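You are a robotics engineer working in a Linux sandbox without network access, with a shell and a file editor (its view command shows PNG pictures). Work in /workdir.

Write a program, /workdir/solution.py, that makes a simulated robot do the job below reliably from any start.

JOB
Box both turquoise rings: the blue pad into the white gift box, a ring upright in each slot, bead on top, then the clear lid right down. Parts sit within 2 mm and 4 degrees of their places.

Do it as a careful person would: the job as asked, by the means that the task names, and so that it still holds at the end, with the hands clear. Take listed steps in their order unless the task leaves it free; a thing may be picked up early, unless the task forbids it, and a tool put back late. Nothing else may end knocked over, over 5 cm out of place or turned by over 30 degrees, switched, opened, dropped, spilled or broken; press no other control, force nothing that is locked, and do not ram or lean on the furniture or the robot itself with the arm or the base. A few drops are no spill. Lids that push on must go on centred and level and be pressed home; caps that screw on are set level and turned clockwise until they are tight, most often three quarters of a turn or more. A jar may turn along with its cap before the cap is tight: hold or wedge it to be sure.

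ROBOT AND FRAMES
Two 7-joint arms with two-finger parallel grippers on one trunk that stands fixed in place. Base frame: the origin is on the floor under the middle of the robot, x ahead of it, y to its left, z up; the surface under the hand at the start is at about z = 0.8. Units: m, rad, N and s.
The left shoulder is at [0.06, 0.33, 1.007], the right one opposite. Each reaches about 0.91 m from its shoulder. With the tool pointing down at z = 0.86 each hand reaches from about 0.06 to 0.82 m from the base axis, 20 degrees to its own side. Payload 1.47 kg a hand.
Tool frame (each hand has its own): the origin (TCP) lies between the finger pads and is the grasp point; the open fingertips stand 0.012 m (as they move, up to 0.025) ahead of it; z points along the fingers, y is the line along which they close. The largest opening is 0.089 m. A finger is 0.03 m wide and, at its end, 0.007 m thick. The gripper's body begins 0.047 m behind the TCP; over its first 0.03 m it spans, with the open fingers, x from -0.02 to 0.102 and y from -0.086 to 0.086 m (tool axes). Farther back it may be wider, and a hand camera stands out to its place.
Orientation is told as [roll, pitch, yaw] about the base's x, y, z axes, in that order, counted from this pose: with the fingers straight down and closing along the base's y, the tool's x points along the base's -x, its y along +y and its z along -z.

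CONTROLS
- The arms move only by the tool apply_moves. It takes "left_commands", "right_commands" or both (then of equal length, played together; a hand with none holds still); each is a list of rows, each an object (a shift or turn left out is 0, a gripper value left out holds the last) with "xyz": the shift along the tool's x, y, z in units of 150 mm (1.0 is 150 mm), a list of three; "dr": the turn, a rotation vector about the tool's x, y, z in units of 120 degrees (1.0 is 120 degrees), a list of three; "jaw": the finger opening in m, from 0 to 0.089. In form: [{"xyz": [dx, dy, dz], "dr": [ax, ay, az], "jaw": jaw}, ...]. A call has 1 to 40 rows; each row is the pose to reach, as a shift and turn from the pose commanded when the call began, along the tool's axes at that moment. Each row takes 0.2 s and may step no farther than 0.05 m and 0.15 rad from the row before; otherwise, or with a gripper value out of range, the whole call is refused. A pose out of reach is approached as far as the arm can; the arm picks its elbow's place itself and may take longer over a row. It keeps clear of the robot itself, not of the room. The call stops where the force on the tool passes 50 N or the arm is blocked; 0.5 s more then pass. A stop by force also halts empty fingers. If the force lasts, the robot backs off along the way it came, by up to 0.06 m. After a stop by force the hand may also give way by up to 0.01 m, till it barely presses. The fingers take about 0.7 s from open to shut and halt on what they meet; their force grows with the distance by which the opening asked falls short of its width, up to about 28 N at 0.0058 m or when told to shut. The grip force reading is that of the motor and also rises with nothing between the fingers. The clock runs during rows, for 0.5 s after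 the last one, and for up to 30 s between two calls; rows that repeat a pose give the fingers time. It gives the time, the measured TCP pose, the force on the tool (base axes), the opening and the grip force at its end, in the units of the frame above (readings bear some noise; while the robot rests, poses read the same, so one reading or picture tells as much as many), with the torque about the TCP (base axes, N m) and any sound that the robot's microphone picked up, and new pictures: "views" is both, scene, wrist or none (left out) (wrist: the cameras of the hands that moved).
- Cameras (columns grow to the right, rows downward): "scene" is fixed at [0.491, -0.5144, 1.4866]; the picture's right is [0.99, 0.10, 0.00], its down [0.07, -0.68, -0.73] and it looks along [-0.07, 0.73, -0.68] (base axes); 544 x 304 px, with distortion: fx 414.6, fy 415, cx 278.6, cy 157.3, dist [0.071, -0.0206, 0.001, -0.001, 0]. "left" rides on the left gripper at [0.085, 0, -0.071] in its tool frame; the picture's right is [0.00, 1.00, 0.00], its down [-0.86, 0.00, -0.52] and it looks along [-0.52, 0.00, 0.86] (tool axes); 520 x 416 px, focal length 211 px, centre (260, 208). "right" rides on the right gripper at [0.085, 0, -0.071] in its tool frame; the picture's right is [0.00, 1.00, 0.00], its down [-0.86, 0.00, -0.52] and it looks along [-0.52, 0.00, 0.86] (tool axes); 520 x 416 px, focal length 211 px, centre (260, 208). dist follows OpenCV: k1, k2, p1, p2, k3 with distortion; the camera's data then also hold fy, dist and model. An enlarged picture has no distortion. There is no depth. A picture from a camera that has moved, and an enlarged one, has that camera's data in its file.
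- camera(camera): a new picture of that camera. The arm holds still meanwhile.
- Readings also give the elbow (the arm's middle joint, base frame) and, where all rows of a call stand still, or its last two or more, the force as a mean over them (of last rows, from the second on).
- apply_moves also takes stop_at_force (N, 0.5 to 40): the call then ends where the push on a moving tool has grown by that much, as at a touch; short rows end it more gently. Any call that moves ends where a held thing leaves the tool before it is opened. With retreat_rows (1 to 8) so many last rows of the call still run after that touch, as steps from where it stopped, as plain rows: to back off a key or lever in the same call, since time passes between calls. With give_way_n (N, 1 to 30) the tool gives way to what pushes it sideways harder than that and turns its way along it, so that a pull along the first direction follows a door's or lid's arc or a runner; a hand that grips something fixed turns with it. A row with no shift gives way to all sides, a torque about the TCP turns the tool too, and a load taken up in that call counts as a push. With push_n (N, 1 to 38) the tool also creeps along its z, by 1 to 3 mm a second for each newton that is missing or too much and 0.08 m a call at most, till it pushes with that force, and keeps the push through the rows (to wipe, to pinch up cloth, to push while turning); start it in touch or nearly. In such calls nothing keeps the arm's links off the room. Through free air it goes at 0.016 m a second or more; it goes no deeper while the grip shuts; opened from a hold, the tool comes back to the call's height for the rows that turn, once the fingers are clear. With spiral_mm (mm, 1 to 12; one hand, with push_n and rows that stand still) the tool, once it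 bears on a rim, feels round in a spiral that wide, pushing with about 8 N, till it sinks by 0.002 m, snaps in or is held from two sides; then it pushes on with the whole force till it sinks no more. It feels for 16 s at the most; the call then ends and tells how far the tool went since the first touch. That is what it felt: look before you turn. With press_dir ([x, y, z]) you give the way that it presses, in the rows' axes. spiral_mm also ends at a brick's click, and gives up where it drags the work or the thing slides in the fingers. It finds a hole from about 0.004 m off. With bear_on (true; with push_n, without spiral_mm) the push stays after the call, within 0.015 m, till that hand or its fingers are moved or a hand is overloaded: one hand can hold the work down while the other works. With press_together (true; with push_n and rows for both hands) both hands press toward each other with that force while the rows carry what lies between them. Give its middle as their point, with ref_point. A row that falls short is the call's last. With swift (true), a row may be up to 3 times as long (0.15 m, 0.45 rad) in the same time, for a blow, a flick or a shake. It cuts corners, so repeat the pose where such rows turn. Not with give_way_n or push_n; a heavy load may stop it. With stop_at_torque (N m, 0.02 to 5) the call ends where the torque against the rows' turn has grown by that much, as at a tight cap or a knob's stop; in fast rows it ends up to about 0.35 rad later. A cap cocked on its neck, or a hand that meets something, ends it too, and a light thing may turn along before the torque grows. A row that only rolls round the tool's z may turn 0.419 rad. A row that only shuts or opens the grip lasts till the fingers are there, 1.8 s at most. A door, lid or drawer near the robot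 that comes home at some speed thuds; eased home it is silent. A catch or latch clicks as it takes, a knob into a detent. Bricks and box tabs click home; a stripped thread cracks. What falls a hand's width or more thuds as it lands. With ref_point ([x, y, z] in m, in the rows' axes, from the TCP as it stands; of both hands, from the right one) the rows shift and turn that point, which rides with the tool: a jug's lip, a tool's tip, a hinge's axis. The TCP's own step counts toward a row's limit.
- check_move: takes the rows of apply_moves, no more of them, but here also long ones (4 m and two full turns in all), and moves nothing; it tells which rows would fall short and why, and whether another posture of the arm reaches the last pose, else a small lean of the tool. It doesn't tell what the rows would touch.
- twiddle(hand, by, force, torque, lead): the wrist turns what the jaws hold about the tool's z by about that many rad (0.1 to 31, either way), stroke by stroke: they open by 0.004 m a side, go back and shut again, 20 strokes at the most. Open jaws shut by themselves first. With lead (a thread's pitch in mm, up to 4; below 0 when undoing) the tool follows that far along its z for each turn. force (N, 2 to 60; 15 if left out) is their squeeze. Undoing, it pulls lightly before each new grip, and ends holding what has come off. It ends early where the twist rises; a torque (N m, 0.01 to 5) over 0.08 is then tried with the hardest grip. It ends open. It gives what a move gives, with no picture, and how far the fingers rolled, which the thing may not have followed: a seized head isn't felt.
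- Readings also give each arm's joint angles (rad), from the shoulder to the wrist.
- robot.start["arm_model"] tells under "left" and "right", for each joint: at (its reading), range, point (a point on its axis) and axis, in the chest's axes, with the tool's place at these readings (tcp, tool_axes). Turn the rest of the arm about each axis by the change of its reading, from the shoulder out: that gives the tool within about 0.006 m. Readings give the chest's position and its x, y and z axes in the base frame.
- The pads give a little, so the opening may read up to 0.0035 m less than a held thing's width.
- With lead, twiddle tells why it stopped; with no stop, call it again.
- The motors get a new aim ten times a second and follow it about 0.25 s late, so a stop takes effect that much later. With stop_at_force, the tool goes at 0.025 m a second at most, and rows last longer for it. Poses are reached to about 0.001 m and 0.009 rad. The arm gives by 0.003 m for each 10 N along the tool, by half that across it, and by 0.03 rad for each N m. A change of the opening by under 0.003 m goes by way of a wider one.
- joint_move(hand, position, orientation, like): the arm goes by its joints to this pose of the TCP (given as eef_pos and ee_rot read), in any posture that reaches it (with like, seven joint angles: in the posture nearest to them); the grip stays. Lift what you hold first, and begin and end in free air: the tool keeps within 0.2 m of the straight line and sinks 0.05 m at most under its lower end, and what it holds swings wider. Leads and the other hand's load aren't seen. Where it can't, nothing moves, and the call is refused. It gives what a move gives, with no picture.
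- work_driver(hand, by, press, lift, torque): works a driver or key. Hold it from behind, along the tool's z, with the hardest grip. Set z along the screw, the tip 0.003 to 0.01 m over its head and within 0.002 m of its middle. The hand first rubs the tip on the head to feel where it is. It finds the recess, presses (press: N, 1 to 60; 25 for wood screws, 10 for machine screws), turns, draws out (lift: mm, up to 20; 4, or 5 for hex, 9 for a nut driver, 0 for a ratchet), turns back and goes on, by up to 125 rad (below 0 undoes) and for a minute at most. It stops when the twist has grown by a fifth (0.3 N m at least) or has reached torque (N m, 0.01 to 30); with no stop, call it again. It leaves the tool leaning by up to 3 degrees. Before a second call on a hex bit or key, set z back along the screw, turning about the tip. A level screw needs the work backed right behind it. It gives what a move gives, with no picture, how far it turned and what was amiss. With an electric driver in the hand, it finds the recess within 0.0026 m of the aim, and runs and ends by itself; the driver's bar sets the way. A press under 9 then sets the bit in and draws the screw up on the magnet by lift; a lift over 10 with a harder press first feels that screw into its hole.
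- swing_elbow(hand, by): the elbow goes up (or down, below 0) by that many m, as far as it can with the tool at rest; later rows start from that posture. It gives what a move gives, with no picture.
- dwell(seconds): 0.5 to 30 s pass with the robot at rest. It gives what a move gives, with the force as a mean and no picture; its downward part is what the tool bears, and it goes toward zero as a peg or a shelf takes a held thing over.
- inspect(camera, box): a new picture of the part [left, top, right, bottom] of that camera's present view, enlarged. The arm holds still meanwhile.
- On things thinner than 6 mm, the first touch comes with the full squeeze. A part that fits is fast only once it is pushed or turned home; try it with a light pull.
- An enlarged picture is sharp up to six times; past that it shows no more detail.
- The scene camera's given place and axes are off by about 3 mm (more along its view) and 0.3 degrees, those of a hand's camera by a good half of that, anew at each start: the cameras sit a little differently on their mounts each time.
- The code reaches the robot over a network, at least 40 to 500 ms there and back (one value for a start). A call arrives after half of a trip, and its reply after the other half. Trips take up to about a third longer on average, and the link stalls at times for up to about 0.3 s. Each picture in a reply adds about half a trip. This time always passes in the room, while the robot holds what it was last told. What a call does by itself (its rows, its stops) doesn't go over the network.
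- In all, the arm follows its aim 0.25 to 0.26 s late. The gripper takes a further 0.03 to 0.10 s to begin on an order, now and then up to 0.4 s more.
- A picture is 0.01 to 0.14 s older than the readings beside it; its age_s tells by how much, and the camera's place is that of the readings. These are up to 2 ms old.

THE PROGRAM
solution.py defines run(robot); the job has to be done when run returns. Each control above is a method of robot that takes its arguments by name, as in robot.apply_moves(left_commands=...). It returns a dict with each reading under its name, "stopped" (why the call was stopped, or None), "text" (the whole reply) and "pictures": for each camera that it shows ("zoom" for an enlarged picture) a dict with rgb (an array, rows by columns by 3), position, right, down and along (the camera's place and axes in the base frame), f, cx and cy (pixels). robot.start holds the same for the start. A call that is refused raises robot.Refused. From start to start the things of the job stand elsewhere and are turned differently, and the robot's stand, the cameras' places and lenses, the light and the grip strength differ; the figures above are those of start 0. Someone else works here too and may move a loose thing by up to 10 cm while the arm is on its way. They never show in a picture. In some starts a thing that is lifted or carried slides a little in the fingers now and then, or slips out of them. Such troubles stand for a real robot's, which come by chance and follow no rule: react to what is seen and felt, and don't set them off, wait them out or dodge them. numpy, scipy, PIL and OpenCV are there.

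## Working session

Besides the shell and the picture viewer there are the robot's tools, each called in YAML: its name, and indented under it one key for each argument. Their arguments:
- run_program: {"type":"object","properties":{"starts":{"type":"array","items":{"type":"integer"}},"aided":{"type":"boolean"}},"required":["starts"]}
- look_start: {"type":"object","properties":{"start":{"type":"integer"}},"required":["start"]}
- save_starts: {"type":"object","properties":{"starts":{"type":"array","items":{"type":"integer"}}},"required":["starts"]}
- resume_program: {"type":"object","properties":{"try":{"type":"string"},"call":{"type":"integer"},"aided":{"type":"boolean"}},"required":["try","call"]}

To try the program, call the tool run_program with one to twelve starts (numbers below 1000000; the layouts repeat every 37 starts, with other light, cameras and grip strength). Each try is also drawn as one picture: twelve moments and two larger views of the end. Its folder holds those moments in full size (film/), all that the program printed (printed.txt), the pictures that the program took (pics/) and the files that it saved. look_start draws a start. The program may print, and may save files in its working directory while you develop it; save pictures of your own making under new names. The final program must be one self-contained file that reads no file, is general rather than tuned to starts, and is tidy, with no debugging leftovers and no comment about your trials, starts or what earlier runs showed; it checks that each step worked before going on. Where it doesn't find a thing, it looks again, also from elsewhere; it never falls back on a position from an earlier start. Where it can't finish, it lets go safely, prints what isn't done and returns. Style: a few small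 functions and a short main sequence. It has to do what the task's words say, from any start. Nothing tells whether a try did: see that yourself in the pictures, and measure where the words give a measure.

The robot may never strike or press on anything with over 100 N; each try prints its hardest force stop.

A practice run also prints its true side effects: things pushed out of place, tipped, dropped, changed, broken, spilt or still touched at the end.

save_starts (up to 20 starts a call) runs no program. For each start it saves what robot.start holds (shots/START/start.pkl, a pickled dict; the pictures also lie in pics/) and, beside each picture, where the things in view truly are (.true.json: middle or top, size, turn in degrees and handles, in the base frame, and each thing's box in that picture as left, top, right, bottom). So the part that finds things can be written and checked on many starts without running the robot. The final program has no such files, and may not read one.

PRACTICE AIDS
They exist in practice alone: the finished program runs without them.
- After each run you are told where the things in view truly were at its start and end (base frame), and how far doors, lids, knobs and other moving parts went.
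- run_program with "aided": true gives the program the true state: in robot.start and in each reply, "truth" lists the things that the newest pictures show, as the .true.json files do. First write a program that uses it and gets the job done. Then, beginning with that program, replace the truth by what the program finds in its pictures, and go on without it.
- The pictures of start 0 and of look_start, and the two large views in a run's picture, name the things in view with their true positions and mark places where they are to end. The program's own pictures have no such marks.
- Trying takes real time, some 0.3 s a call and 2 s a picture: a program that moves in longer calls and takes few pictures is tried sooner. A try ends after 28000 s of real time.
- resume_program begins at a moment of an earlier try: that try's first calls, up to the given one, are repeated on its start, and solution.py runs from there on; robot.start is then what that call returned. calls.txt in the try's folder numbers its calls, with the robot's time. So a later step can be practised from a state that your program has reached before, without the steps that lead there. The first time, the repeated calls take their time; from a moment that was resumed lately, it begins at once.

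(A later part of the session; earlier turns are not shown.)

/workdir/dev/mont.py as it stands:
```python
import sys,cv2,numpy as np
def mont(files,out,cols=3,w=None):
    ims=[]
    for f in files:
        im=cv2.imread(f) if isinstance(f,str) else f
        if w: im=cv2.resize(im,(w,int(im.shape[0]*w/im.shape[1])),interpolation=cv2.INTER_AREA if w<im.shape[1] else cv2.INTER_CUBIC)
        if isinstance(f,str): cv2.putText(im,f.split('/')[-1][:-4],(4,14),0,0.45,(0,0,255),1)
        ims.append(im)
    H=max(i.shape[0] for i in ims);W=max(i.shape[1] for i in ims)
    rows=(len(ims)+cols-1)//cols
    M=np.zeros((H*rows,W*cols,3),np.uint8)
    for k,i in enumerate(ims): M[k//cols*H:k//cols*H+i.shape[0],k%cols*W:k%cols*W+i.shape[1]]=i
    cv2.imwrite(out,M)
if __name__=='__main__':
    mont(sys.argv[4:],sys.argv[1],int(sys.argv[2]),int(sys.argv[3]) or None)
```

View /workdir/view/a.png

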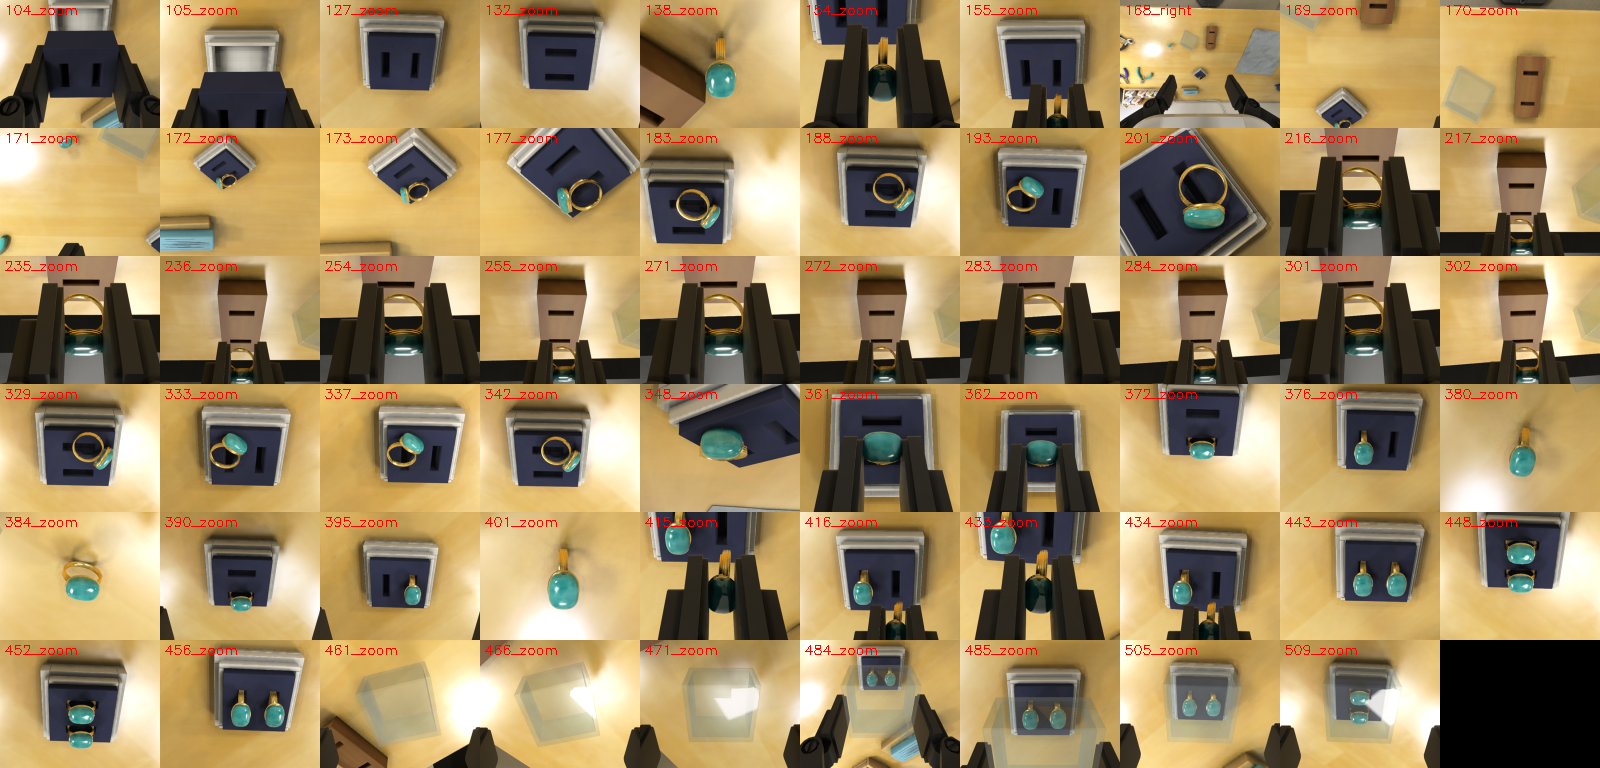

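View /workdir/view/b.png

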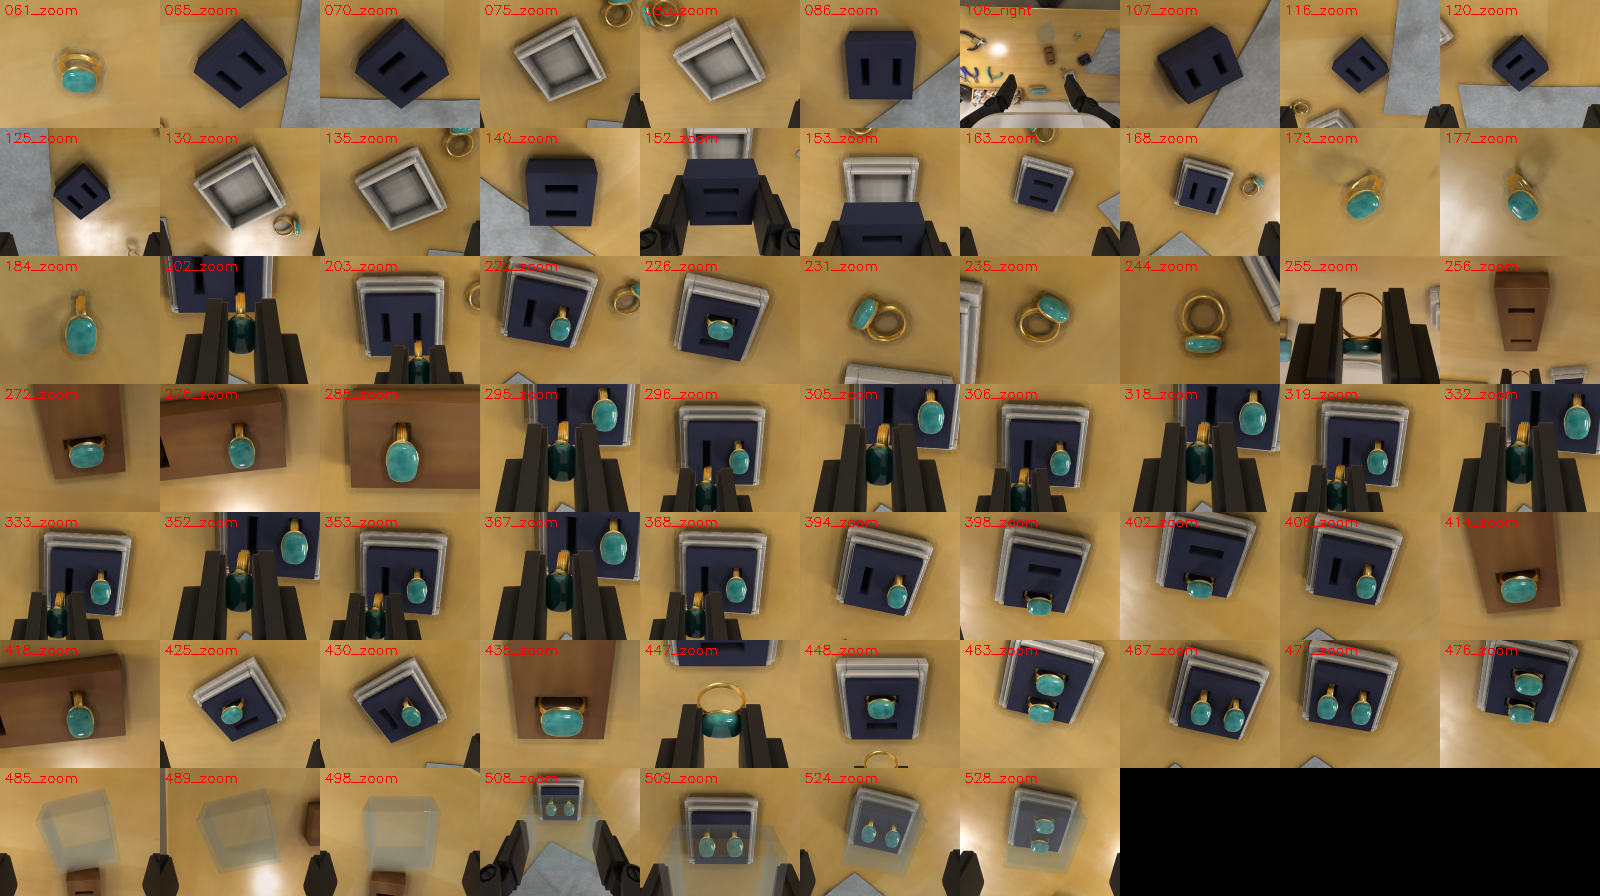

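View /workdir/view/c.png

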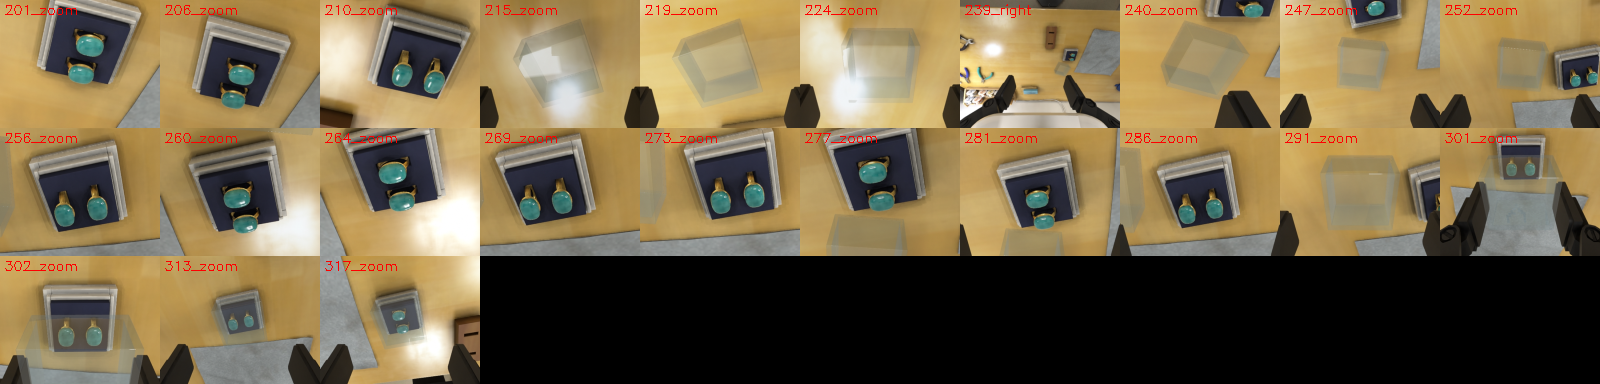

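run_program:
  starts: [763,764,765,766,767,768,769,770,771,772,773,774]

```text
start 763: the program ran to its end; ended at 411 s after 248 calls; force stops 0; side effects: none; picture: runs/050_start763/film.png
truly, at the start (base frame, m): gift box middle [0.578, -0.012, 0.809], turned -95.0 degrees; slotted pad middle [0.672, 0.004, 0.81], turned 50.0 degrees; turquoise ring middle [0.408, -0.107, 0.813], turned 162.0 degrees; turquoise ring middle [0.442, 0.118, 0.813], turned 43.0 degrees; clear lid middle [0.553, -0.109, 0.817], turned 115.0 degrees; ring holder middle [0.47, 0.033, 0.809], turned -90.0 degrees; drying cloth middle [0.551, 0.303, 0.801]; lamp shade middle [0.617, -0.443, 1.149], turned to 0.0 degrees (shut -40.0, open 40.0); side nippers middle [0.477, -0.344, 0.806], turned 92.0 degrees; side nippers handle middle [0.514, -0.349, 0.806], turned to 25.0 degrees (shut 25.0, open 0.0)
truly, at the end (base frame, m): gift box middle [0.645, -0.075, 0.809], turned -93.0 degrees; slotted pad middle [0.645, -0.075, 0.814], turned 87.0 degrees; turquoise ring middle [0.655, -0.075, 0.826], turned 87.0 degrees; turquoise ring middle [0.635, -0.074, 0.826], turned 87.0 degrees; clear lid middle [0.645, -0.075, 0.829], turned 87.0 degrees; side nippers middle [0.477, -0.344, 0.806], turned 92.0 degrees; side nippers handle middle [0.514, -0.349, 0.806], turned to 25.0 degrees (shut 25.0, open 0.0); lamp shade middle [0.617, -0.443, 1.149], turned to 0.0 degrees (shut -40.0, open 40.0); drying cloth middle [0.551, 0.303, 0.801]; ring holder middle [0.47, 0.033, 0.809], turned -90.0 degrees; crimping pliers middle [0.548, -0.538, 0.805], turned 10.0 degrees; round-nose pliers handle middle [0.674, -0.349, 0.806], turned to 18.3 degrees (shut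 18.0, open 0.0); crimping pliers handle middle [0.547, -0.567, 0.805], turned to 15.8 degrees (shut 16.0, open 0.0); round-nose pliers middle [0.704, -0.324, 0.805], turned -32.0 degrees; flat-nose pliers middle [0.689, -0.432, 0.805], turned -6.0 degrees; flat-nose pliers handle middle [0.676, -0.463, 0.806], turned to 13.4 degrees (shut 13.0, open 0.0)
truly, parts that move: lamp shade turns from -40 (shut) to 40 (open) degrees: 0 at the start, 0 to 0 on the way, 0 at the end; side nippers handle turns from 25 (shut) to 0 (open) degrees: 25 at the start, 25 to 25 on the way, 25 at the end; round-nose pliers handle turns from 18 (shut) to 0 (open) degrees: 18.3 at the start, 18.3 to 18.3 on the way, 18.3 at the end; crimping pliers handle turns from 16 (shut) to 0 (open) degrees: 15.8 at the start, 15.8 to 15.8 on the way, 15.8 at the end; flat-nose pliers handle turns from 13 (shut) to 0 (open) degrees: 13.4 at the start, 13.4 to 13.4 on the way, 13.4 at the end
Both rings are boxed.

start 764: the program ran to its end; ended at 446 s after 298 calls; force stops 0; side effects: none; picture: runs/050_start764/film.png
truly, at the start (base frame, m): gift box middle [0.675, -0.056, 0.809], turned -97.0 degrees; slotted pad middle [0.576, 0.105, 0.81], turned 77.0 degrees; turquoise ring middle [0.51, 0.071, 0.813], turned -161.0 degrees; turquoise ring middle [0.609, -0.026, 0.804], turned -82.0 degrees; clear lid middle [0.505, -0.192, 0.817], turned 27.0 degrees; ring holder middle [0.561, -0.046, 0.809], turned -110.0 degrees; drying cloth middle [0.601, 0.253, 0.801]; side nippers middle [0.527, -0.394, 0.806], turned 92.0 degrees
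truly, at the end (base frame, m): gift box middle [0.647, -0.101, 0.809], turned -104.0 degrees; slotted pad middle [0.646, -0.1, 0.814], turned 76.0 degrees; turquoise ring middle [0.657, -0.103, 0.826], turned 76.0 degrees; turquoise ring middle [0.636, -0.097, 0.826], turned -104.0 degrees; clear lid middle [0.647, -0.1, 0.829], turned -14.0 degrees; side nippers middle [0.527, -0.394, 0.806], turned 92.0 degrees; side nippers handle middle [0.564, -0.399, 0.806], turned to 25.0 degrees (shut 25.0, open 0.0); drying cloth middle [0.601, 0.253, 0.801]; ring holder middle [0.561, -0.046, 0.809], turned -110.0 degrees; crimping pliers middle [0.598, -0.588, 0.805], turned 10.0 degrees; round-nose pliers handle middle [0.724, -0.399, 0.806], turned to 18.3 degrees (shut 18.0, open 0.0)
truly, parts that move: side nippers handle turns from 25 (shut) to 0 (open) degrees: 25 at the start, 25 to 25 on the way, 25 at the end; round-nose pliers handle turns from 18 (shut) to 0 (open) degrees: 18.3 at the start, 18.3 to 18.3 on the way, 18.3 at the end; lamp shade turns from -40 (shut) to 40 (open) degrees: 0 at the start, 0 to 0 on the way, 0 at the end
Both rings are boxed.

start 765: the program ran to its end; ended at 304 s after 230 calls; force stops 0; side effects: none; picture: runs/050_start765/film.png
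truly, at the start (base frame, m): gift box middle [0.612, 0.062, 0.809], turned 45.0 degrees; slotted pad middle [0.444, 0.132, 0.81], turned 146.0 degrees; turquoise ring middle [0.545, -0.029, 0.813], turned -155.0 degrees; turquoise ring middle [0.512, -0.014, 0.813], turned 84.0 degrees; clear lid middle [0.553, -0.092, 0.817], turned 173.0 degrees; ring holder middle [0.47, 0.033, 0.809], turned -90.0 degrees; side nippers middle [0.476, -0.344, 0.806], turned 92.0 degrees; side nippers handle middle [0.514, -0.349, 0.806], turned to 25.0 degrees (shut 25.0, open 0.0); lamp shade middle [0.617, -0.443, 1.149], turned to 0.0 degrees (shut -40.0, open 40.0); round-nose pliers middle [0.704, -0.324, 0.805], turned -32.0 degrees; round-nose pliers handle middle [0.674, -0.35, 0.806], turned to 18.3 degrees (shut 18.0, open 0.0); drying cloth middle [0.551, 0.303, 0.801]; buffing block middle [0.796, -0.064, 0.824]; silver wire spool middle [0.811, -0.222, 0.828], turned -90.0 degrees; flat-nose pliers middle [0.689, -0.432, 0.805], turned -6.0 degrees; wooden block middle [0.806, -0.074, 0.808], turned -86.0 degrees
truly, at the end (base frame, m): gift box middle [0.613, 0.062, 0.809], turned 44.0 degrees; slotted pad middle [0.613, 0.063, 0.814], turned 134.0 degrees; turquoise ring middle [0.606, 0.055, 0.826], turned 134.0 degrees; turquoise ring middle [0.621, 0.07, 0.826], turned 134.0 degrees; clear lid middle [0.613, 0.063, 0.829], turned 134.0 degrees; side nippers middle [0.476, -0.344, 0.806], turned 92.0 degrees; side nippers handle middle [0.514, -0.349, 0.806], turned to 25.0 degrees (shut 25.0, open 0.0); lamp shade middle [0.617, -0.443, 1.149], turned to 0.0 degrees (shut -40.0, open 40.0); drying cloth middle [0.551, 0.303, 0.801]; ring holder middle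 [0.47, 0.033, 0.809], turned -90.0 degrees; crimping pliers middle [0.548, -0.538, 0.805], turned 10.0 degrees; round-nose pliers handle middle [0.674, -0.35, 0.806], turned to 18.3 degrees (shut 18.0, open 0.0); crimping pliers handle middle [0.546, -0.568, 0.805], turned to 15.8 degrees (shut 16.0, open 0.0); round-nose pliers middle [0.704, -0.324, 0.805], turned -32.0 degrees; flat-nose pliers middle [0.689, -0.432, 0.805], turned -6.0 degrees; flat-nose pliers handle middle [0.676, -0.463, 0.806], turned to 13.4 degrees (shut 13.0, open 0.0)
truly, parts that move: side nippers handle turns from 25 (shut) to 0 (open) degrees: 25 at the start, 25 to 25 on the way, 25 at the end; lamp shade turns from -40 (shut) to 40 (open) degrees: 0 at the start, 0 to 0 on the way, 0 at the end; round-nose pliers handle turns from 18 (shut) to 0 (open) degrees: 18.3 at the start, 18.3 to 18.3 on the way, 18.3 at the end; crimping pliers handle turns from 16 (shut) to 0 (open) degrees: 15.8 at the start, 15.8 to 15.8 on the way, 15.8 at the end; flat-nose pliers handle turns from 13 (shut) to 0 (open) degrees: 13.4 at the start, 13.4 to 13.4 on the way, 13.4 at the end
Both rings are boxed.

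start 766: the program ran to its end; ended at 436 s after 254 calls; force stops 0; side effects: none; picture: runs/050_start766/film.png
truly, at the start (base frame, m): gift box middle [0.655, 0.045, 0.809], turned 54.0 degrees; slotted pad middle [0.478, 0.045, 0.81], turned 170.0 degrees; turquoise ring middle [0.548, -0.078, 0.813], turned -151.0 degrees; turquoise ring middle [0.616, -0.017, 0.813], turned -5.0 degrees; clear lid middle [0.701, -0.068, 0.817], turned 86.0 degrees; ring holder middle [0.52, -0.017, 0.809], turned -90.0 degrees; drying cloth middle [0.601, 0.253, 0.801]; side nippers middle [0.526, -0.394, 0.806], turned 92.0 degrees; side nippers handle middle [0.564, -0.399, 0.806], turned to 25.0 degrees (shut 25.0, open 0.0); lamp shade middle [0.667, -0.493, 1.149], turned to 0.0 degrees (shut -40.0, open 40.0); round-nose pliers middle [0.754, -0.374, 0.805], turned -32.0 degrees; round-nose pliers handle middle [0.724, -0.4, 0.806], turned to 18.3 degrees (shut 18.0, open 0.0)
truly, at the end (base frame, m): gift box middle [0.656, 0.045, 0.809], turned 54.0 degrees; slotted pad middle [0.655, 0.045, 0.814], turned 144.0 degrees; turquoise ring middle [0.661, 0.054, 0.826], turned 143.0 degrees; turquoise ring middle [0.65, 0.036, 0.826], turned 144.0 degrees; clear lid middle [0.655, 0.045, 0.829], turned 144.0 degrees; side nippers middle [0.526, -0.394, 0.806], turned 92.0 degrees; side nippers handle middle [0.564, -0.399, 0.806], turned to 25.0 degrees (shut 25.0, open 0.0); drying cloth middle [0.601, 0.253, 0.801]; lamp shade middle [0.667, -0.493, 1.149], turned to 0.0 degrees (shut -40.0, open 40.0); ring holder middle [0.52, -0.017, 0.809], turned -90.0 degrees; crimping pliers middle [0.598, -0.588, 0.805], turned 10.0 degrees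; round-nose pliers handle middle [0.724, -0.4, 0.806], turned to 18.3 degrees (shut 18.0, open 0.0)
truly, parts that move: side nippers handle turns from 25 (shut) to 0 (open) degrees: 25 at the start, 25 to 25 on the way, 25 at the end; lamp shade turns from -40 (shut) to 40 (open) degrees: 0 at the start, 0 to 0 on the way, 0 at the end; round-nose pliers handle turns from 18 (shut) to 0 (open) degrees: 18.3 at the start, 18.3 to 18.3 on the way, 18.3 at the end
Both rings are boxed.

start 767: the program ran to its end; ended at 374 s after 247 calls; force stops 0; side effects: none; picture: runs/050_start767/film.png
truly, at the start (base frame, m): gift box middle [0.687, -0.022, 0.809], turned -37.0 degrees; slotted pad middle [0.55, 0.057, 0.81], turned 153.0 degrees; turquoise ring middle [0.522, -0.064, 0.813], turned -124.0 degrees; turquoise ring middle [0.59, -0.067, 0.813], turned -132.0 degrees; clear lid middle [0.704, -0.142, 0.817], turned -23.0 degrees; ring holder middle [0.57, -0.017, 0.809], turned -90.0 degrees; drying cloth middle [0.651, 0.253, 0.801]; side nippers middle [0.576, -0.394, 0.806], turned 92.0 degrees; side nippers handle middle [0.614, -0.399, 0.806], turned to 25.0 degrees (shut 25.0, open 0.0); lamp shade middle [0.717, -0.493, 1.149], turned to 0.0 degrees (shut -40.0, open 40.0)
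truly, at the end (base frame, m): gift box middle [0.687, -0.023, 0.809], turned -36.0 degrees; slotted pad middle [0.686, -0.023, 0.814], turned 144.0 degrees; turquoise ring middle [0.693, -0.015, 0.826], turned -37.0 degrees; turquoise ring middle [0.68, -0.032, 0.826], turned 144.0 degrees; clear lid middle [0.687, -0.023, 0.829], turned -36.0 degrees; side nippers middle [0.576, -0.394, 0.806], turned 92.0 degrees; side nippers handle middle [0.614, -0.399, 0.806], turned to 25.0 degrees (shut 25.0, open 0.0); drying cloth middle [0.651, 0.253, 0.801]; lamp shade middle [0.717, -0.493, 1.149], turned to 0.0 degrees (shut -40.0, open 40.0); ring holder middle [0.57, -0.017, 0.809], turned -90.0 degrees
truly, parts that move: side nippers handle turns from 25 (shut) to 0 (open) degrees: 25 at the start, 25 to 25 on the way, 25 at the end; lamp shade turns from -40 (shut) to 40 (open) degrees: 0 at the start, 0 to 0 on the way, 0 at the end; round-nose pliers handle turns from 18 (shut) to 0 (open) degrees: 18.3 at the start, 18.3 to 18.3 on the way, 18.3 at the end
Both rings are boxed.

start 768: the program ran to its end; ended at 470 s after 334 calls; force stops 0; side effects: none; picture: runs/050_start768/film.png
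truly, at the start (base frame, m): gift box middle [0.611, 0.015, 0.809], turned 72.0 degrees; slotted pad middle [0.543, 0.144, 0.81], turned 36.0 degrees; turquoise ring middle [0.479, 0.085, 0.813], turned -56.0 degrees; turquoise ring middle [0.459, -0.062, 0.813], turned -36.0 degrees; clear lid middle [0.59, -0.099, 0.817], turned -140.0 degrees; ring holder middle [0.47, 0.033, 0.809], turned -90.0 degrees; drying cloth middle [0.551, 0.303, 0.801]; side nippers middle [0.476, -0.344, 0.806], turned 92.0 degrees; side nippers handle middle [0.514, -0.349, 0.806], turned to 25.0 degrees (shut 25.0, open 0.0); lamp shade middle [0.617, -0.443, 1.149], turned to 0.0 degrees (shut -40.0, open 40.0); round-nose pliers middle [0.704, -0.324, 0.805], turned -32.0 degrees; round-nose pliers handle middle [0.674, -0.35, 0.806], turned to 18.3 degrees (shut 18.0, open 0.0); buffing block middle [0.796, -0.064, 0.824]; silver wire spool middle [0.811, -0.222, 0.828], turned -90.0 degrees; wooden block middle [0.806, -0.074, 0.808], turned -86.0 degrees
truly, at the end (base frame, m): gift box middle [0.61, 0.015, 0.809], turned 72.0 degrees; slotted pad middle [0.61, 0.015, 0.814], turned 72.0 degrees; turquoise ring middle [0.6, 0.019, 0.826], turned -108.0 degrees; turquoise ring middle [0.619, 0.012, 0.826], turned -109.0 degrees; clear lid middle [0.61, 0.015, 0.829], turned 162.0 degrees; side nippers middle [0.476, -0.344, 0.806], turned 92.0 degrees; side nippers handle middle [0.514, -0.349, 0.806], turned to 25.0 degrees (shut 25.0, open 0.0); lamp shade middle [0.617, -0.443, 1.149], turned to 0.0 degrees (shut -40.0, open 40.0); drying cloth middle [0.551, 0.303, 0.801]; ring holder middle [0.47, 0.033, 0.809], turned -90.0 degrees; crimping pliers middle [0.548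, -0.538, 0.805], turned 10.0 degrees; round-nose pliers handle middle [0.674, -0.35, 0.806], turned to 18.3 degrees (shut 18.0, open 0.0); crimping pliers handle middle [0.546, -0.568, 0.805], turned to 15.8 degrees (shut 16.0, open 0.0); round-nose pliers middle [0.704, -0.324, 0.805], turned -32.0 degrees; flat-nose pliers middle [0.689, -0.432, 0.805], turned -6.0 degrees; flat-nose pliers handle middle [0.676, -0.463, 0.806], turned to 13.4 degrees (shut 13.0, open 0.0)
truly, parts that move: side nippers handle turns from 25 (shut) to 0 (open) degrees: 25 at the start, 25 to 25 on the way, 25 at the end; lamp shade turns from -40 (shut) to 40 (open) degrees: 0 at the start, 0 to 0 on the way, 0 at the end; round-nose pliers handle turns from 18 (shut) to 0 (open) degrees: 18.3 at the start, 18.3 to 18.3 on the way, 18.3 at the end; crimping pliers handle turns from 16 (shut) to 0 (open) degrees: 15.8 at the start, 15.8 to 15.8 on the way, 15.8 at the end; flat-nose pliers handle turns from 13 (shut) to 0 (open) degrees: 13.4 at the start, 13.4 to 13.4 on the way, 13.4 at the end
Trouble: the lid has slipped out of the fingers
Both rings are boxed.

start 769: the program ran to its end; ended at 335 s after 241 calls; force stops 0; side effects: none; picture: runs/050_start769/film.png
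truly, at the start (base frame, m): gift box middle [0.641, -0.043, 0.809], turned 59.0 degrees; slotted pad middle [0.547, 0.096, 0.81], turned 51.0 degrees; turquoise ring middle [0.498, -0.081, 0.813], turned -92.0 degrees; turquoise ring middle [0.567, -0.008, 0.813], turned 162.0 degrees; clear lid middle [0.533, -0.153, 0.817], turned -8.0 degrees; ring holder middle [0.47, -0.017, 0.809], turned -90.0 degrees; drying cloth middle [0.551, 0.253, 0.801]; lamp shade middle [0.617, -0.493, 1.149], turned to 0.0 degrees (shut -40.0, open 40.0); side nippers middle [0.476, -0.394, 0.806], turned 92.0 degrees; side nippers handle middle [0.514, -0.399, 0.806], turned to 25.0 degrees (shut 25.0, open 0.0)
truly, at the end (base frame, m): gift box middle [0.641, -0.042, 0.809], turned 58.0 degrees; slotted pad middle [0.641, -0.043, 0.814], turned -32.0 degrees; turquoise ring middle [0.647, -0.034, 0.826], turned -32.0 degrees; turquoise ring middle [0.636, -0.052, 0.826], turned 148.0 degrees; clear lid middle [0.642, -0.042, 0.829], turned 58.0 degrees; side nippers middle [0.476, -0.394, 0.806], turned 92.0 degrees; side nippers handle middle [0.514, -0.399, 0.806], turned to 25.0 degrees (shut 25.0, open 0.0); drying cloth middle [0.551, 0.253, 0.801]; lamp shade middle [0.617, -0.493, 1.149], turned to 0.0 degrees (shut -40.0, open 40.0); ring holder middle [0.47, -0.017, 0.809], turned -90.0 degrees; round-nose pliers handle middle [0.674, -0.4, 0.806], turned to 18.3 degrees (shut 18.0, open 0.0); round-nose pliers middle [0.704, -0.374, 0.805], turned -32.0 degrees; flat-nose pliers middle [0.689, -0.482, 0.805], turned -6.0 degrees; crimping pliers handle middle [0.546, -0.618, 0.805], turned to 15.8 degrees (shut 16.0, open 0.0)
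truly, parts that move: lamp shade turns from -40 (shut) to 40 (open) degrees: 0 at the start, 0 to 0 on the way, 0 at the end; side nippers handle turns from 25 (shut) to 0 (open) degrees: 25 at the start, 25 to 25 on the way, 25 at the end; round-nose pliers handle turns from 18 (shut) to 0 (open) degrees: 18.3 at the start, 18.3 to 18.3 on the way, 18.3 at the end; crimping pliers handle turns from 16 (shut) to 0 (open) degrees: 15.8 at the start, 15.8 to 15.8 on the way, 15.8 at the end
Both rings are boxed.

start 770: the program ran to its end; ended at 397 s after 268 calls; force stops 0; side effects: none; picture: runs/050_start770/film.png
truly, at the start (base frame, m): gift box middle [0.691, -0.066, 0.809], turned 123.0 degrees; slotted pad middle [0.619, 0.031, 0.81], turned 42.0 degrees; turquoise ring middle [0.514, 0.001, 0.813], turned -135.0 degrees; turquoise ring middle [0.583, -0.132, 0.813], turned -93.0 degrees; clear lid middle [0.665, -0.199, 0.817], turned -39.0 degrees; ring holder middle [0.57, -0.067, 0.809], turned -90.0 degrees; drying cloth middle [0.651, 0.203, 0.801]
truly, at the end (base frame, m): gift box middle [0.689, -0.065, 0.809], turned 122.0 degrees; slotted pad middle [0.689, -0.065, 0.814], turned 32.0 degrees; turquoise ring middle [0.694, -0.074, 0.826], turned -148.0 degrees; turquoise ring middle [0.684, -0.056, 0.826], turned -149.0 degrees; clear lid middle [0.689, -0.065, 0.829], turned -58.0 degrees; side nippers middle [0.577, -0.444, 0.806], turned 92.0 degrees; side nippers handle middle [0.614, -0.449, 0.806], turned to 25.0 degrees (shut 25.0, open 0.0); drying cloth middle [0.651, 0.203, 0.801]; ring holder middle [0.57, -0.067, 0.809], turned -90.0 degrees; lamp shade middle [0.717, -0.543, 1.149], turned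 to 0.0 degrees (shut -40.0, open 40.0)
truly, parts that move: side nippers handle turns from 25 (shut) to 0 (open) degrees: 25 at the start, 25 to 25 on the way, 25 at the end; round-nose pliers handle turns from 18 (shut) to 0 (open) degrees: 18.3 at the start, 18.3 to 18.3 on the way, 18.3 at the end; lamp shade turns from -40 (shut) to 40 (open) degrees: 0 at the start, 0 to 0 on the way, 0 at the end
Both rings are boxed.

start 771: the program ran to its end; ended at 528 s after 386 calls; force stops 0; side effects: none; picture: runs/050_start771/film.png
truly, at the start (base frame, m): gift box middle [0.708, -0.042, 0.809], turned -3.0 degrees; slotted pad middle [0.667, 0.069, 0.81], turned -86.0 degrees; turquoise ring middle [0.484, 0.072, 0.813], turned -128.0 degrees; turquoise ring middle [0.546, -0.12, 0.813], turned -179.0 degrees; clear lid middle [0.621, -0.138, 0.817], turned -1.0 degrees; ring holder middle [0.52, -0.017, 0.809], turned -90.0 degrees; side nippers middle [0.526, -0.394, 0.806], turned 92.0 degrees; side nippers handle middle [0.564, -0.399, 0.806], turned to 25.0 degrees (shut 25.0, open 0.0); lamp shade middle [0.667, -0.493, 1.149], turned to 0.0 degrees (shut -40.0, open 40.0); drying cloth middle [0.601, 0.253, 0.801]; round-nose pliers handle middle [0.724, -0.4, 0.806], turned to 18.3 degrees (shut 18.0, open 0.0)
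truly, at the end (base frame, m): gift box middle [0.707, -0.042, 0.809], turned -11.0 degrees; slotted pad middle [0.707, -0.042, 0.814], turned -102.0 degrees; turquoise ring middle [0.718, -0.045, 0.826], turned -102.0 degrees; turquoise ring middle [0.697, -0.04, 0.826], turned 78.0 degrees; clear lid middle [0.707, -0.042, 0.829], turned 79.0 degrees; side nippers middle [0.526, -0.394, 0.806], turned 92.0 degrees; side nippers handle middle [0.564, -0.399, 0.806], turned to 25.0 degrees (shut 25.0, open 0.0); drying cloth middle [0.601, 0.253, 0.801]; lamp shade middle [0.667, -0.493, 1.149], turned to 0.0 degrees (shut -40.0, open 40.0); ring holder middle [0.52, -0.017, 0.809], turned -90.0 degrees; crimping pliers middle [0.598, -0.588, 0.805], turned 10.0 degrees; round-nose pliers handle middle [0.724, -0.4, 0.806], turned to 18.3 degrees (shut 18.0, open 0.0)
truly, parts that move: side nippers handle turns from 25 (shut) to 0 (open) degrees: 25 at the start, 25 to 25 on the way, 25 at the end; lamp shade turns from -40 (shut) to 40 (open) degrees: 0 at the start, 0 to 0 on the way, 0 at the end; round-nose pliers handle turns from 18 (shut) to 0 (open) degrees: 18.3 at the start, 18.3 to 18.3 on the way, 18.3 at the end
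Both rings are boxed.

start 772: the program ran to its end; ended at 382 s after 229 calls; force stops 0; side effects: none; picture: runs/050_start772/film.png
truly, at the start (base frame, m): gift box middle [0.675, -0.071, 0.809], turned -46.0 degrees; slotted pad middle [0.509, 0.053, 0.81], turned -116.0 degrees; turquoise ring middle [0.45, -0.038, 0.82], turned -95.0 degrees; turquoise ring middle [0.576, -0.046, 0.813], turned -51.0 degrees; clear lid middle [0.625, -0.197, 0.817], turned -92.0 degrees; ring holder middle [0.471, -0.04, 0.809], turned -95.0 degrees; side nippers middle [0.476, -0.394, 0.806], turned 92.0 degrees; side nippers handle middle [0.514, -0.399, 0.806], turned to 25.0 degrees (shut 25.0, open 0.0); lamp shade middle [0.617, -0.493, 1.149], turned to 0.0 degrees (shut -40.0, open 40.0); drying cloth middle [0.551, 0.253, 0.801]; round-nose pliers handle middle [0.674, -0.4, 0.806], turned to 18.3 degrees (shut 18.0, open 0.0); round-nose pliers middle [0.704, -0.374, 0.805], turned -32.0 degrees
truly, at the end (base frame, m): gift box middle [0.675, -0.071, 0.809], turned -47.0 degrees; slotted pad middle [0.675, -0.071, 0.814], turned -137.0 degrees; turquoise ring middle [0.669, -0.063, 0.826], turned -136.0 degrees; turquoise ring middle [0.683, -0.079, 0.826], turned -137.0 degrees; clear lid middle [0.675, -0.071, 0.829], turned -137.0 degrees; side nippers middle [0.476, -0.394, 0.806], turned 92.0 degrees; side nippers handle middle [0.514, -0.399, 0.806], turned to 25.0 degrees (shut 25.0, open 0.0); drying cloth middle [0.551, 0.253, 0.801]; lamp shade middle [0.617, -0.493, 1.149], turned to 0.0 degrees (shut -40.0, open 40.0); ring holder middle [0.471, -0.04, 0.809], turned -95.0 degrees; round-nose pliers handle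 middle [0.674, -0.4, 0.806], turned to 18.3 degrees (shut 18.0, open 0.0); round-nose pliers middle [0.704, -0.374, 0.805], turned -32.0 degrees; flat-nose pliers middle [0.689, -0.482, 0.805], turned -6.0 degrees; crimping pliers handle middle [0.546, -0.618, 0.805], turned to 15.8 degrees (shut 16.0, open 0.0)
truly, parts that move: side nippers handle turns from 25 (shut) to 0 (open) degrees: 25 at the start, 25 to 25 on the way, 25 at the end; lamp shade turns from -40 (shut) to 40 (open) degrees: 0 at the start, 0 to 0 on the way, 0 at the end; round-nose pliers handle turns from 18 (shut) to 0 (open) degrees: 18.3 at the start, 18.3 to 18.3 on the way, 18.3 at the end; crimping pliers handle turns from 16 (shut) to 0 (open) degrees: 15.8 at the start, 15.8 to 15.8 on the way, 15.8 at the end
Both rings are boxed.

start 773: the program ran to its end; ended at 817 s after 550 calls; force stops 0; side effects: none; picture: runs/050_start773/film.png
truly, at the start (base frame, m): gift box middle [0.588, 0.121, 0.809], turned 118.0 degrees; slotted pad middle [0.606, 0.026, 0.81], turned -92.0 degrees; turquoise ring middle [0.475, -0.062, 0.813], turned 76.0 degrees; turquoise ring middle [0.548, -0.025, 0.813], turned 121.0 degrees; clear lid middle [0.577, -0.091, 0.817], turned -157.0 degrees; side nippers middle [0.476, -0.344, 0.806], turned 92.0 degrees; side nippers handle middle [0.514, -0.349, 0.806], turned to 25.0 degrees (shut 25.0, open 0.0); lamp shade middle [0.617, -0.443, 1.149], turned to 0.0 degrees (shut -40.0, open 40.0); ring holder middle [0.47, 0.033, 0.809], turned -90.0 degrees; round-nose pliers handle middle [0.674, -0.35, 0.806], turned to 18.3 degrees (shut 18.0, open 0.0); round-nose pliers middle [0.704, -0.324, 0.805], turned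 -32.0 degrees; drying cloth middle [0.551, 0.303, 0.801]; flat-nose pliers middle [0.689, -0.432, 0.805], turned -6.0 degrees; crimping pliers middle [0.548, -0.538, 0.805], turned 10.0 degrees; flat-nose pliers handle middle [0.676, -0.463, 0.806], turned to 13.4 degrees (shut 13.0, open 0.0)
truly, at the end (base frame, m): gift box middle [0.608, 0.007, 0.809], turned 82.0 degrees; slotted pad middle [0.608, 0.007, 0.814], turned -98.0 degrees; turquoise ring middle [0.618, 0.004, 0.826], turned 82.0 degrees; turquoise ring middle [0.598, 0.009, 0.826], turned 82.0 degrees; clear lid middle [0.608, 0.007, 0.829], turned 172.0 degrees; side nippers middle [0.476, -0.344, 0.806], turned 92.0 degrees; side nippers handle middle [0.514, -0.349, 0.806], turned to 25.0 degrees (shut 25.0, open 0.0); lamp shade middle [0.617, -0.443, 1.149], turned to 0.0 degrees (shut -40.0, open 40.0); drying cloth middle [0.551, 0.303, 0.801]; ring holder middle [0.47, 0.033, 0.809], turned -90.0 degrees; crimping pliers middle [0.548, -0.538, 0.805], turned 10.0 degrees; round-nose pliers handle middle [0.674, -0.35, 0.806], turned to 18.3 degrees (shut 18.0, open 0.0); crimping pliers handle middle [0.546, -0.568, 0.805], turned to 15.8 degrees (shut 16.0, open 0.0); round-nose pliers middle [0.704, -0.324, 0.805], turned -32.0 degrees; flat-nose pliers middle [0.689, -0.432, 0.805], turned -6.0 degrees; flat-nose pliers handle middle [0.676, -0.463, 0.806], turned to 13.4 degrees (shut 13.0, open 0.0)
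truly, parts that move: side nippers handle turns from 25 (shut) to 0 (open) degrees: 25 at the start, 25 to 25 on the way, 25 at the end; lamp shade turns from -40 (shut) to 40 (open) degrees: 0 at the start, 0 to 0 on the way, 0 at the end; round-nose pliers handle turns from 18 (shut) to 0 (open) degrees: 18.3 at the start, 18.3 to 18.3 on the way, 18.3 at the end; flat-nose pliers handle turns from 13 (shut) to 0 (open) degrees: 13.4 at the start, 13.4 to 13.4 on the way, 13.4 at the end; crimping pliers handle turns from 16 (shut) to 0 (open) degrees: 15.8 at the start, 15.8 to 15.8 on the way, 15.8 at the end
Trouble: the pad has slipped out of the fingers
Trouble: the first ring would not go into its place
Both rings are boxed.

start 774: the program ran to its end; ended at 430 s after 286 calls; force stops 0; side effects: none; picture: runs/050_start774/film.png
truly, at the start (base frame, m): gift box middle [0.567, -0.025, 0.809], turned -166.0 degrees; slotted pad middle [0.56, 0.075, 0.81], turned -172.0 degrees; turquoise ring middle [0.425, -0.047, 0.813], turned 16.0 degrees; turquoise ring middle [0.476, -0.038, 0.813], turned 61.0 degrees; clear lid middle [0.589, -0.131, 0.817], turned 139.0 degrees; ring holder middle [0.47, 0.033, 0.809], turned -90.0 degrees; lamp shade middle [0.617, -0.443, 1.149], turned to 0.0 degrees (shut -40.0, open 40.0); side nippers middle [0.476, -0.344, 0.806], turned 92.0 degrees; drying cloth middle [0.551, 0.303, 0.801]; side nippers handle middle [0.514, -0.349, 0.806], turned to 25.0 degrees (shut 25.0, open 0.0); round-nose pliers handle middle [0.674, -0.35, 0.806], turned to 18.3 degrees (shut 18.0, open 0.0); round-nose pliers middle [0.704, -0.324, 0.805], turned -32.0 degrees; flat-nose pliers middle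 [0.689, -0.432, 0.805], turned -6.0 degrees; crimping pliers middle [0.548, -0.538, 0.805], turned 10.0 degrees; flat-nose pliers handle middle [0.676, -0.463, 0.806], turned to 13.4 degrees (shut 13.0, open 0.0); crimping pliers handle middle [0.546, -0.568, 0.805], turned to 15.8 degrees (shut 16.0, open 0.0)
truly, at the end (base frame, m): gift box middle [0.571, -0.024, 0.809], turned -166.0 degrees; slotted pad middle [0.571, -0.024, 0.814], turned 104.0 degrees; turquoise ring middle [0.561, -0.027, 0.826], turned 102.0 degrees; turquoise ring middle [0.582, -0.022, 0.826], turned 104.0 degrees; clear lid middle [0.571, -0.025, 0.829], turned 104.0 degrees; side nippers middle [0.476, -0.344, 0.806], turned 92.0 degrees; side nippers handle middle [0.514, -0.349, 0.806], turned to 25.0 degrees (shut 25.0, open 0.0); lamp shade middle [0.617, -0.443, 1.149], turned to 0.0 degrees (shut -40.0, open 40.0); drying cloth middle [0.551, 0.303, 0.801]; ring holder middle [0.47, 0.033, 0.809], turned -90.0 degrees; crimping pliers middle [0.548, -0.538, 0.805], turned 10.0 degrees; round-nose pliers handle middle [0.674, -0.35, 0.806], turned to 18.3 degrees (shut 18.0, open 0.0); crimping pliers handle middle [0.546, -0.568, 0.805], turned to 15.8 degrees (shut 16.0, open 0.0); round-nose pliers middle [0.704, -0.324, 0.805], turned -32.0 degrees; flat-nose pliers middle [0.689, -0.432, 0.805], turned -6.0 degrees; flat-nose pliers handle middle [0.676, -0.463, 0.806], turned to 13.4 degrees (shut 13.0, open 0.0)
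truly, parts that move: lamp shade turns from -40 (shut) to 40 (open) degrees: 0 at the start, 0 to 0 on the way, 0 at the end; side nippers handle turns from 25 (shut) to 0 (open) degrees: 25 at the start, 25 to 25 on the way, 25 at the end; round-nose pliers handle turns from 18 (shut) to 0 (open) degrees: 18.3 at the start, 18.3 to 18.3 on the way, 18.3 at the end; flat-nose pliers handle turns from 13 (shut) to 0 (open) degrees: 13.4 at the start, 13.4 to 13.4 on the way, 13.4 at the end; crimping pliers handle turns from 16 (shut) to 0 (open) degrees: 15.8 at the start, 15.8 to 15.8 on the way, 15.8 at the end
Both rings are boxed.
```

```bash
cd /workdir; python3 dev/mont.py view/a.png 10 160 $(ls runs/050_start773/pics/*.png | sort -V | awk -F/ '{n=substr($NF,1,3)+0; if(n>=30) print}')
f=""; for s in $(seq 763 774); do f="$f $(ls runs/050_start$s/pics/*zoom*.png | sort -V | tail -1)"; done; python3 dev/mont.py view/c.png 4 330 $f
```

```text
(no output)
```

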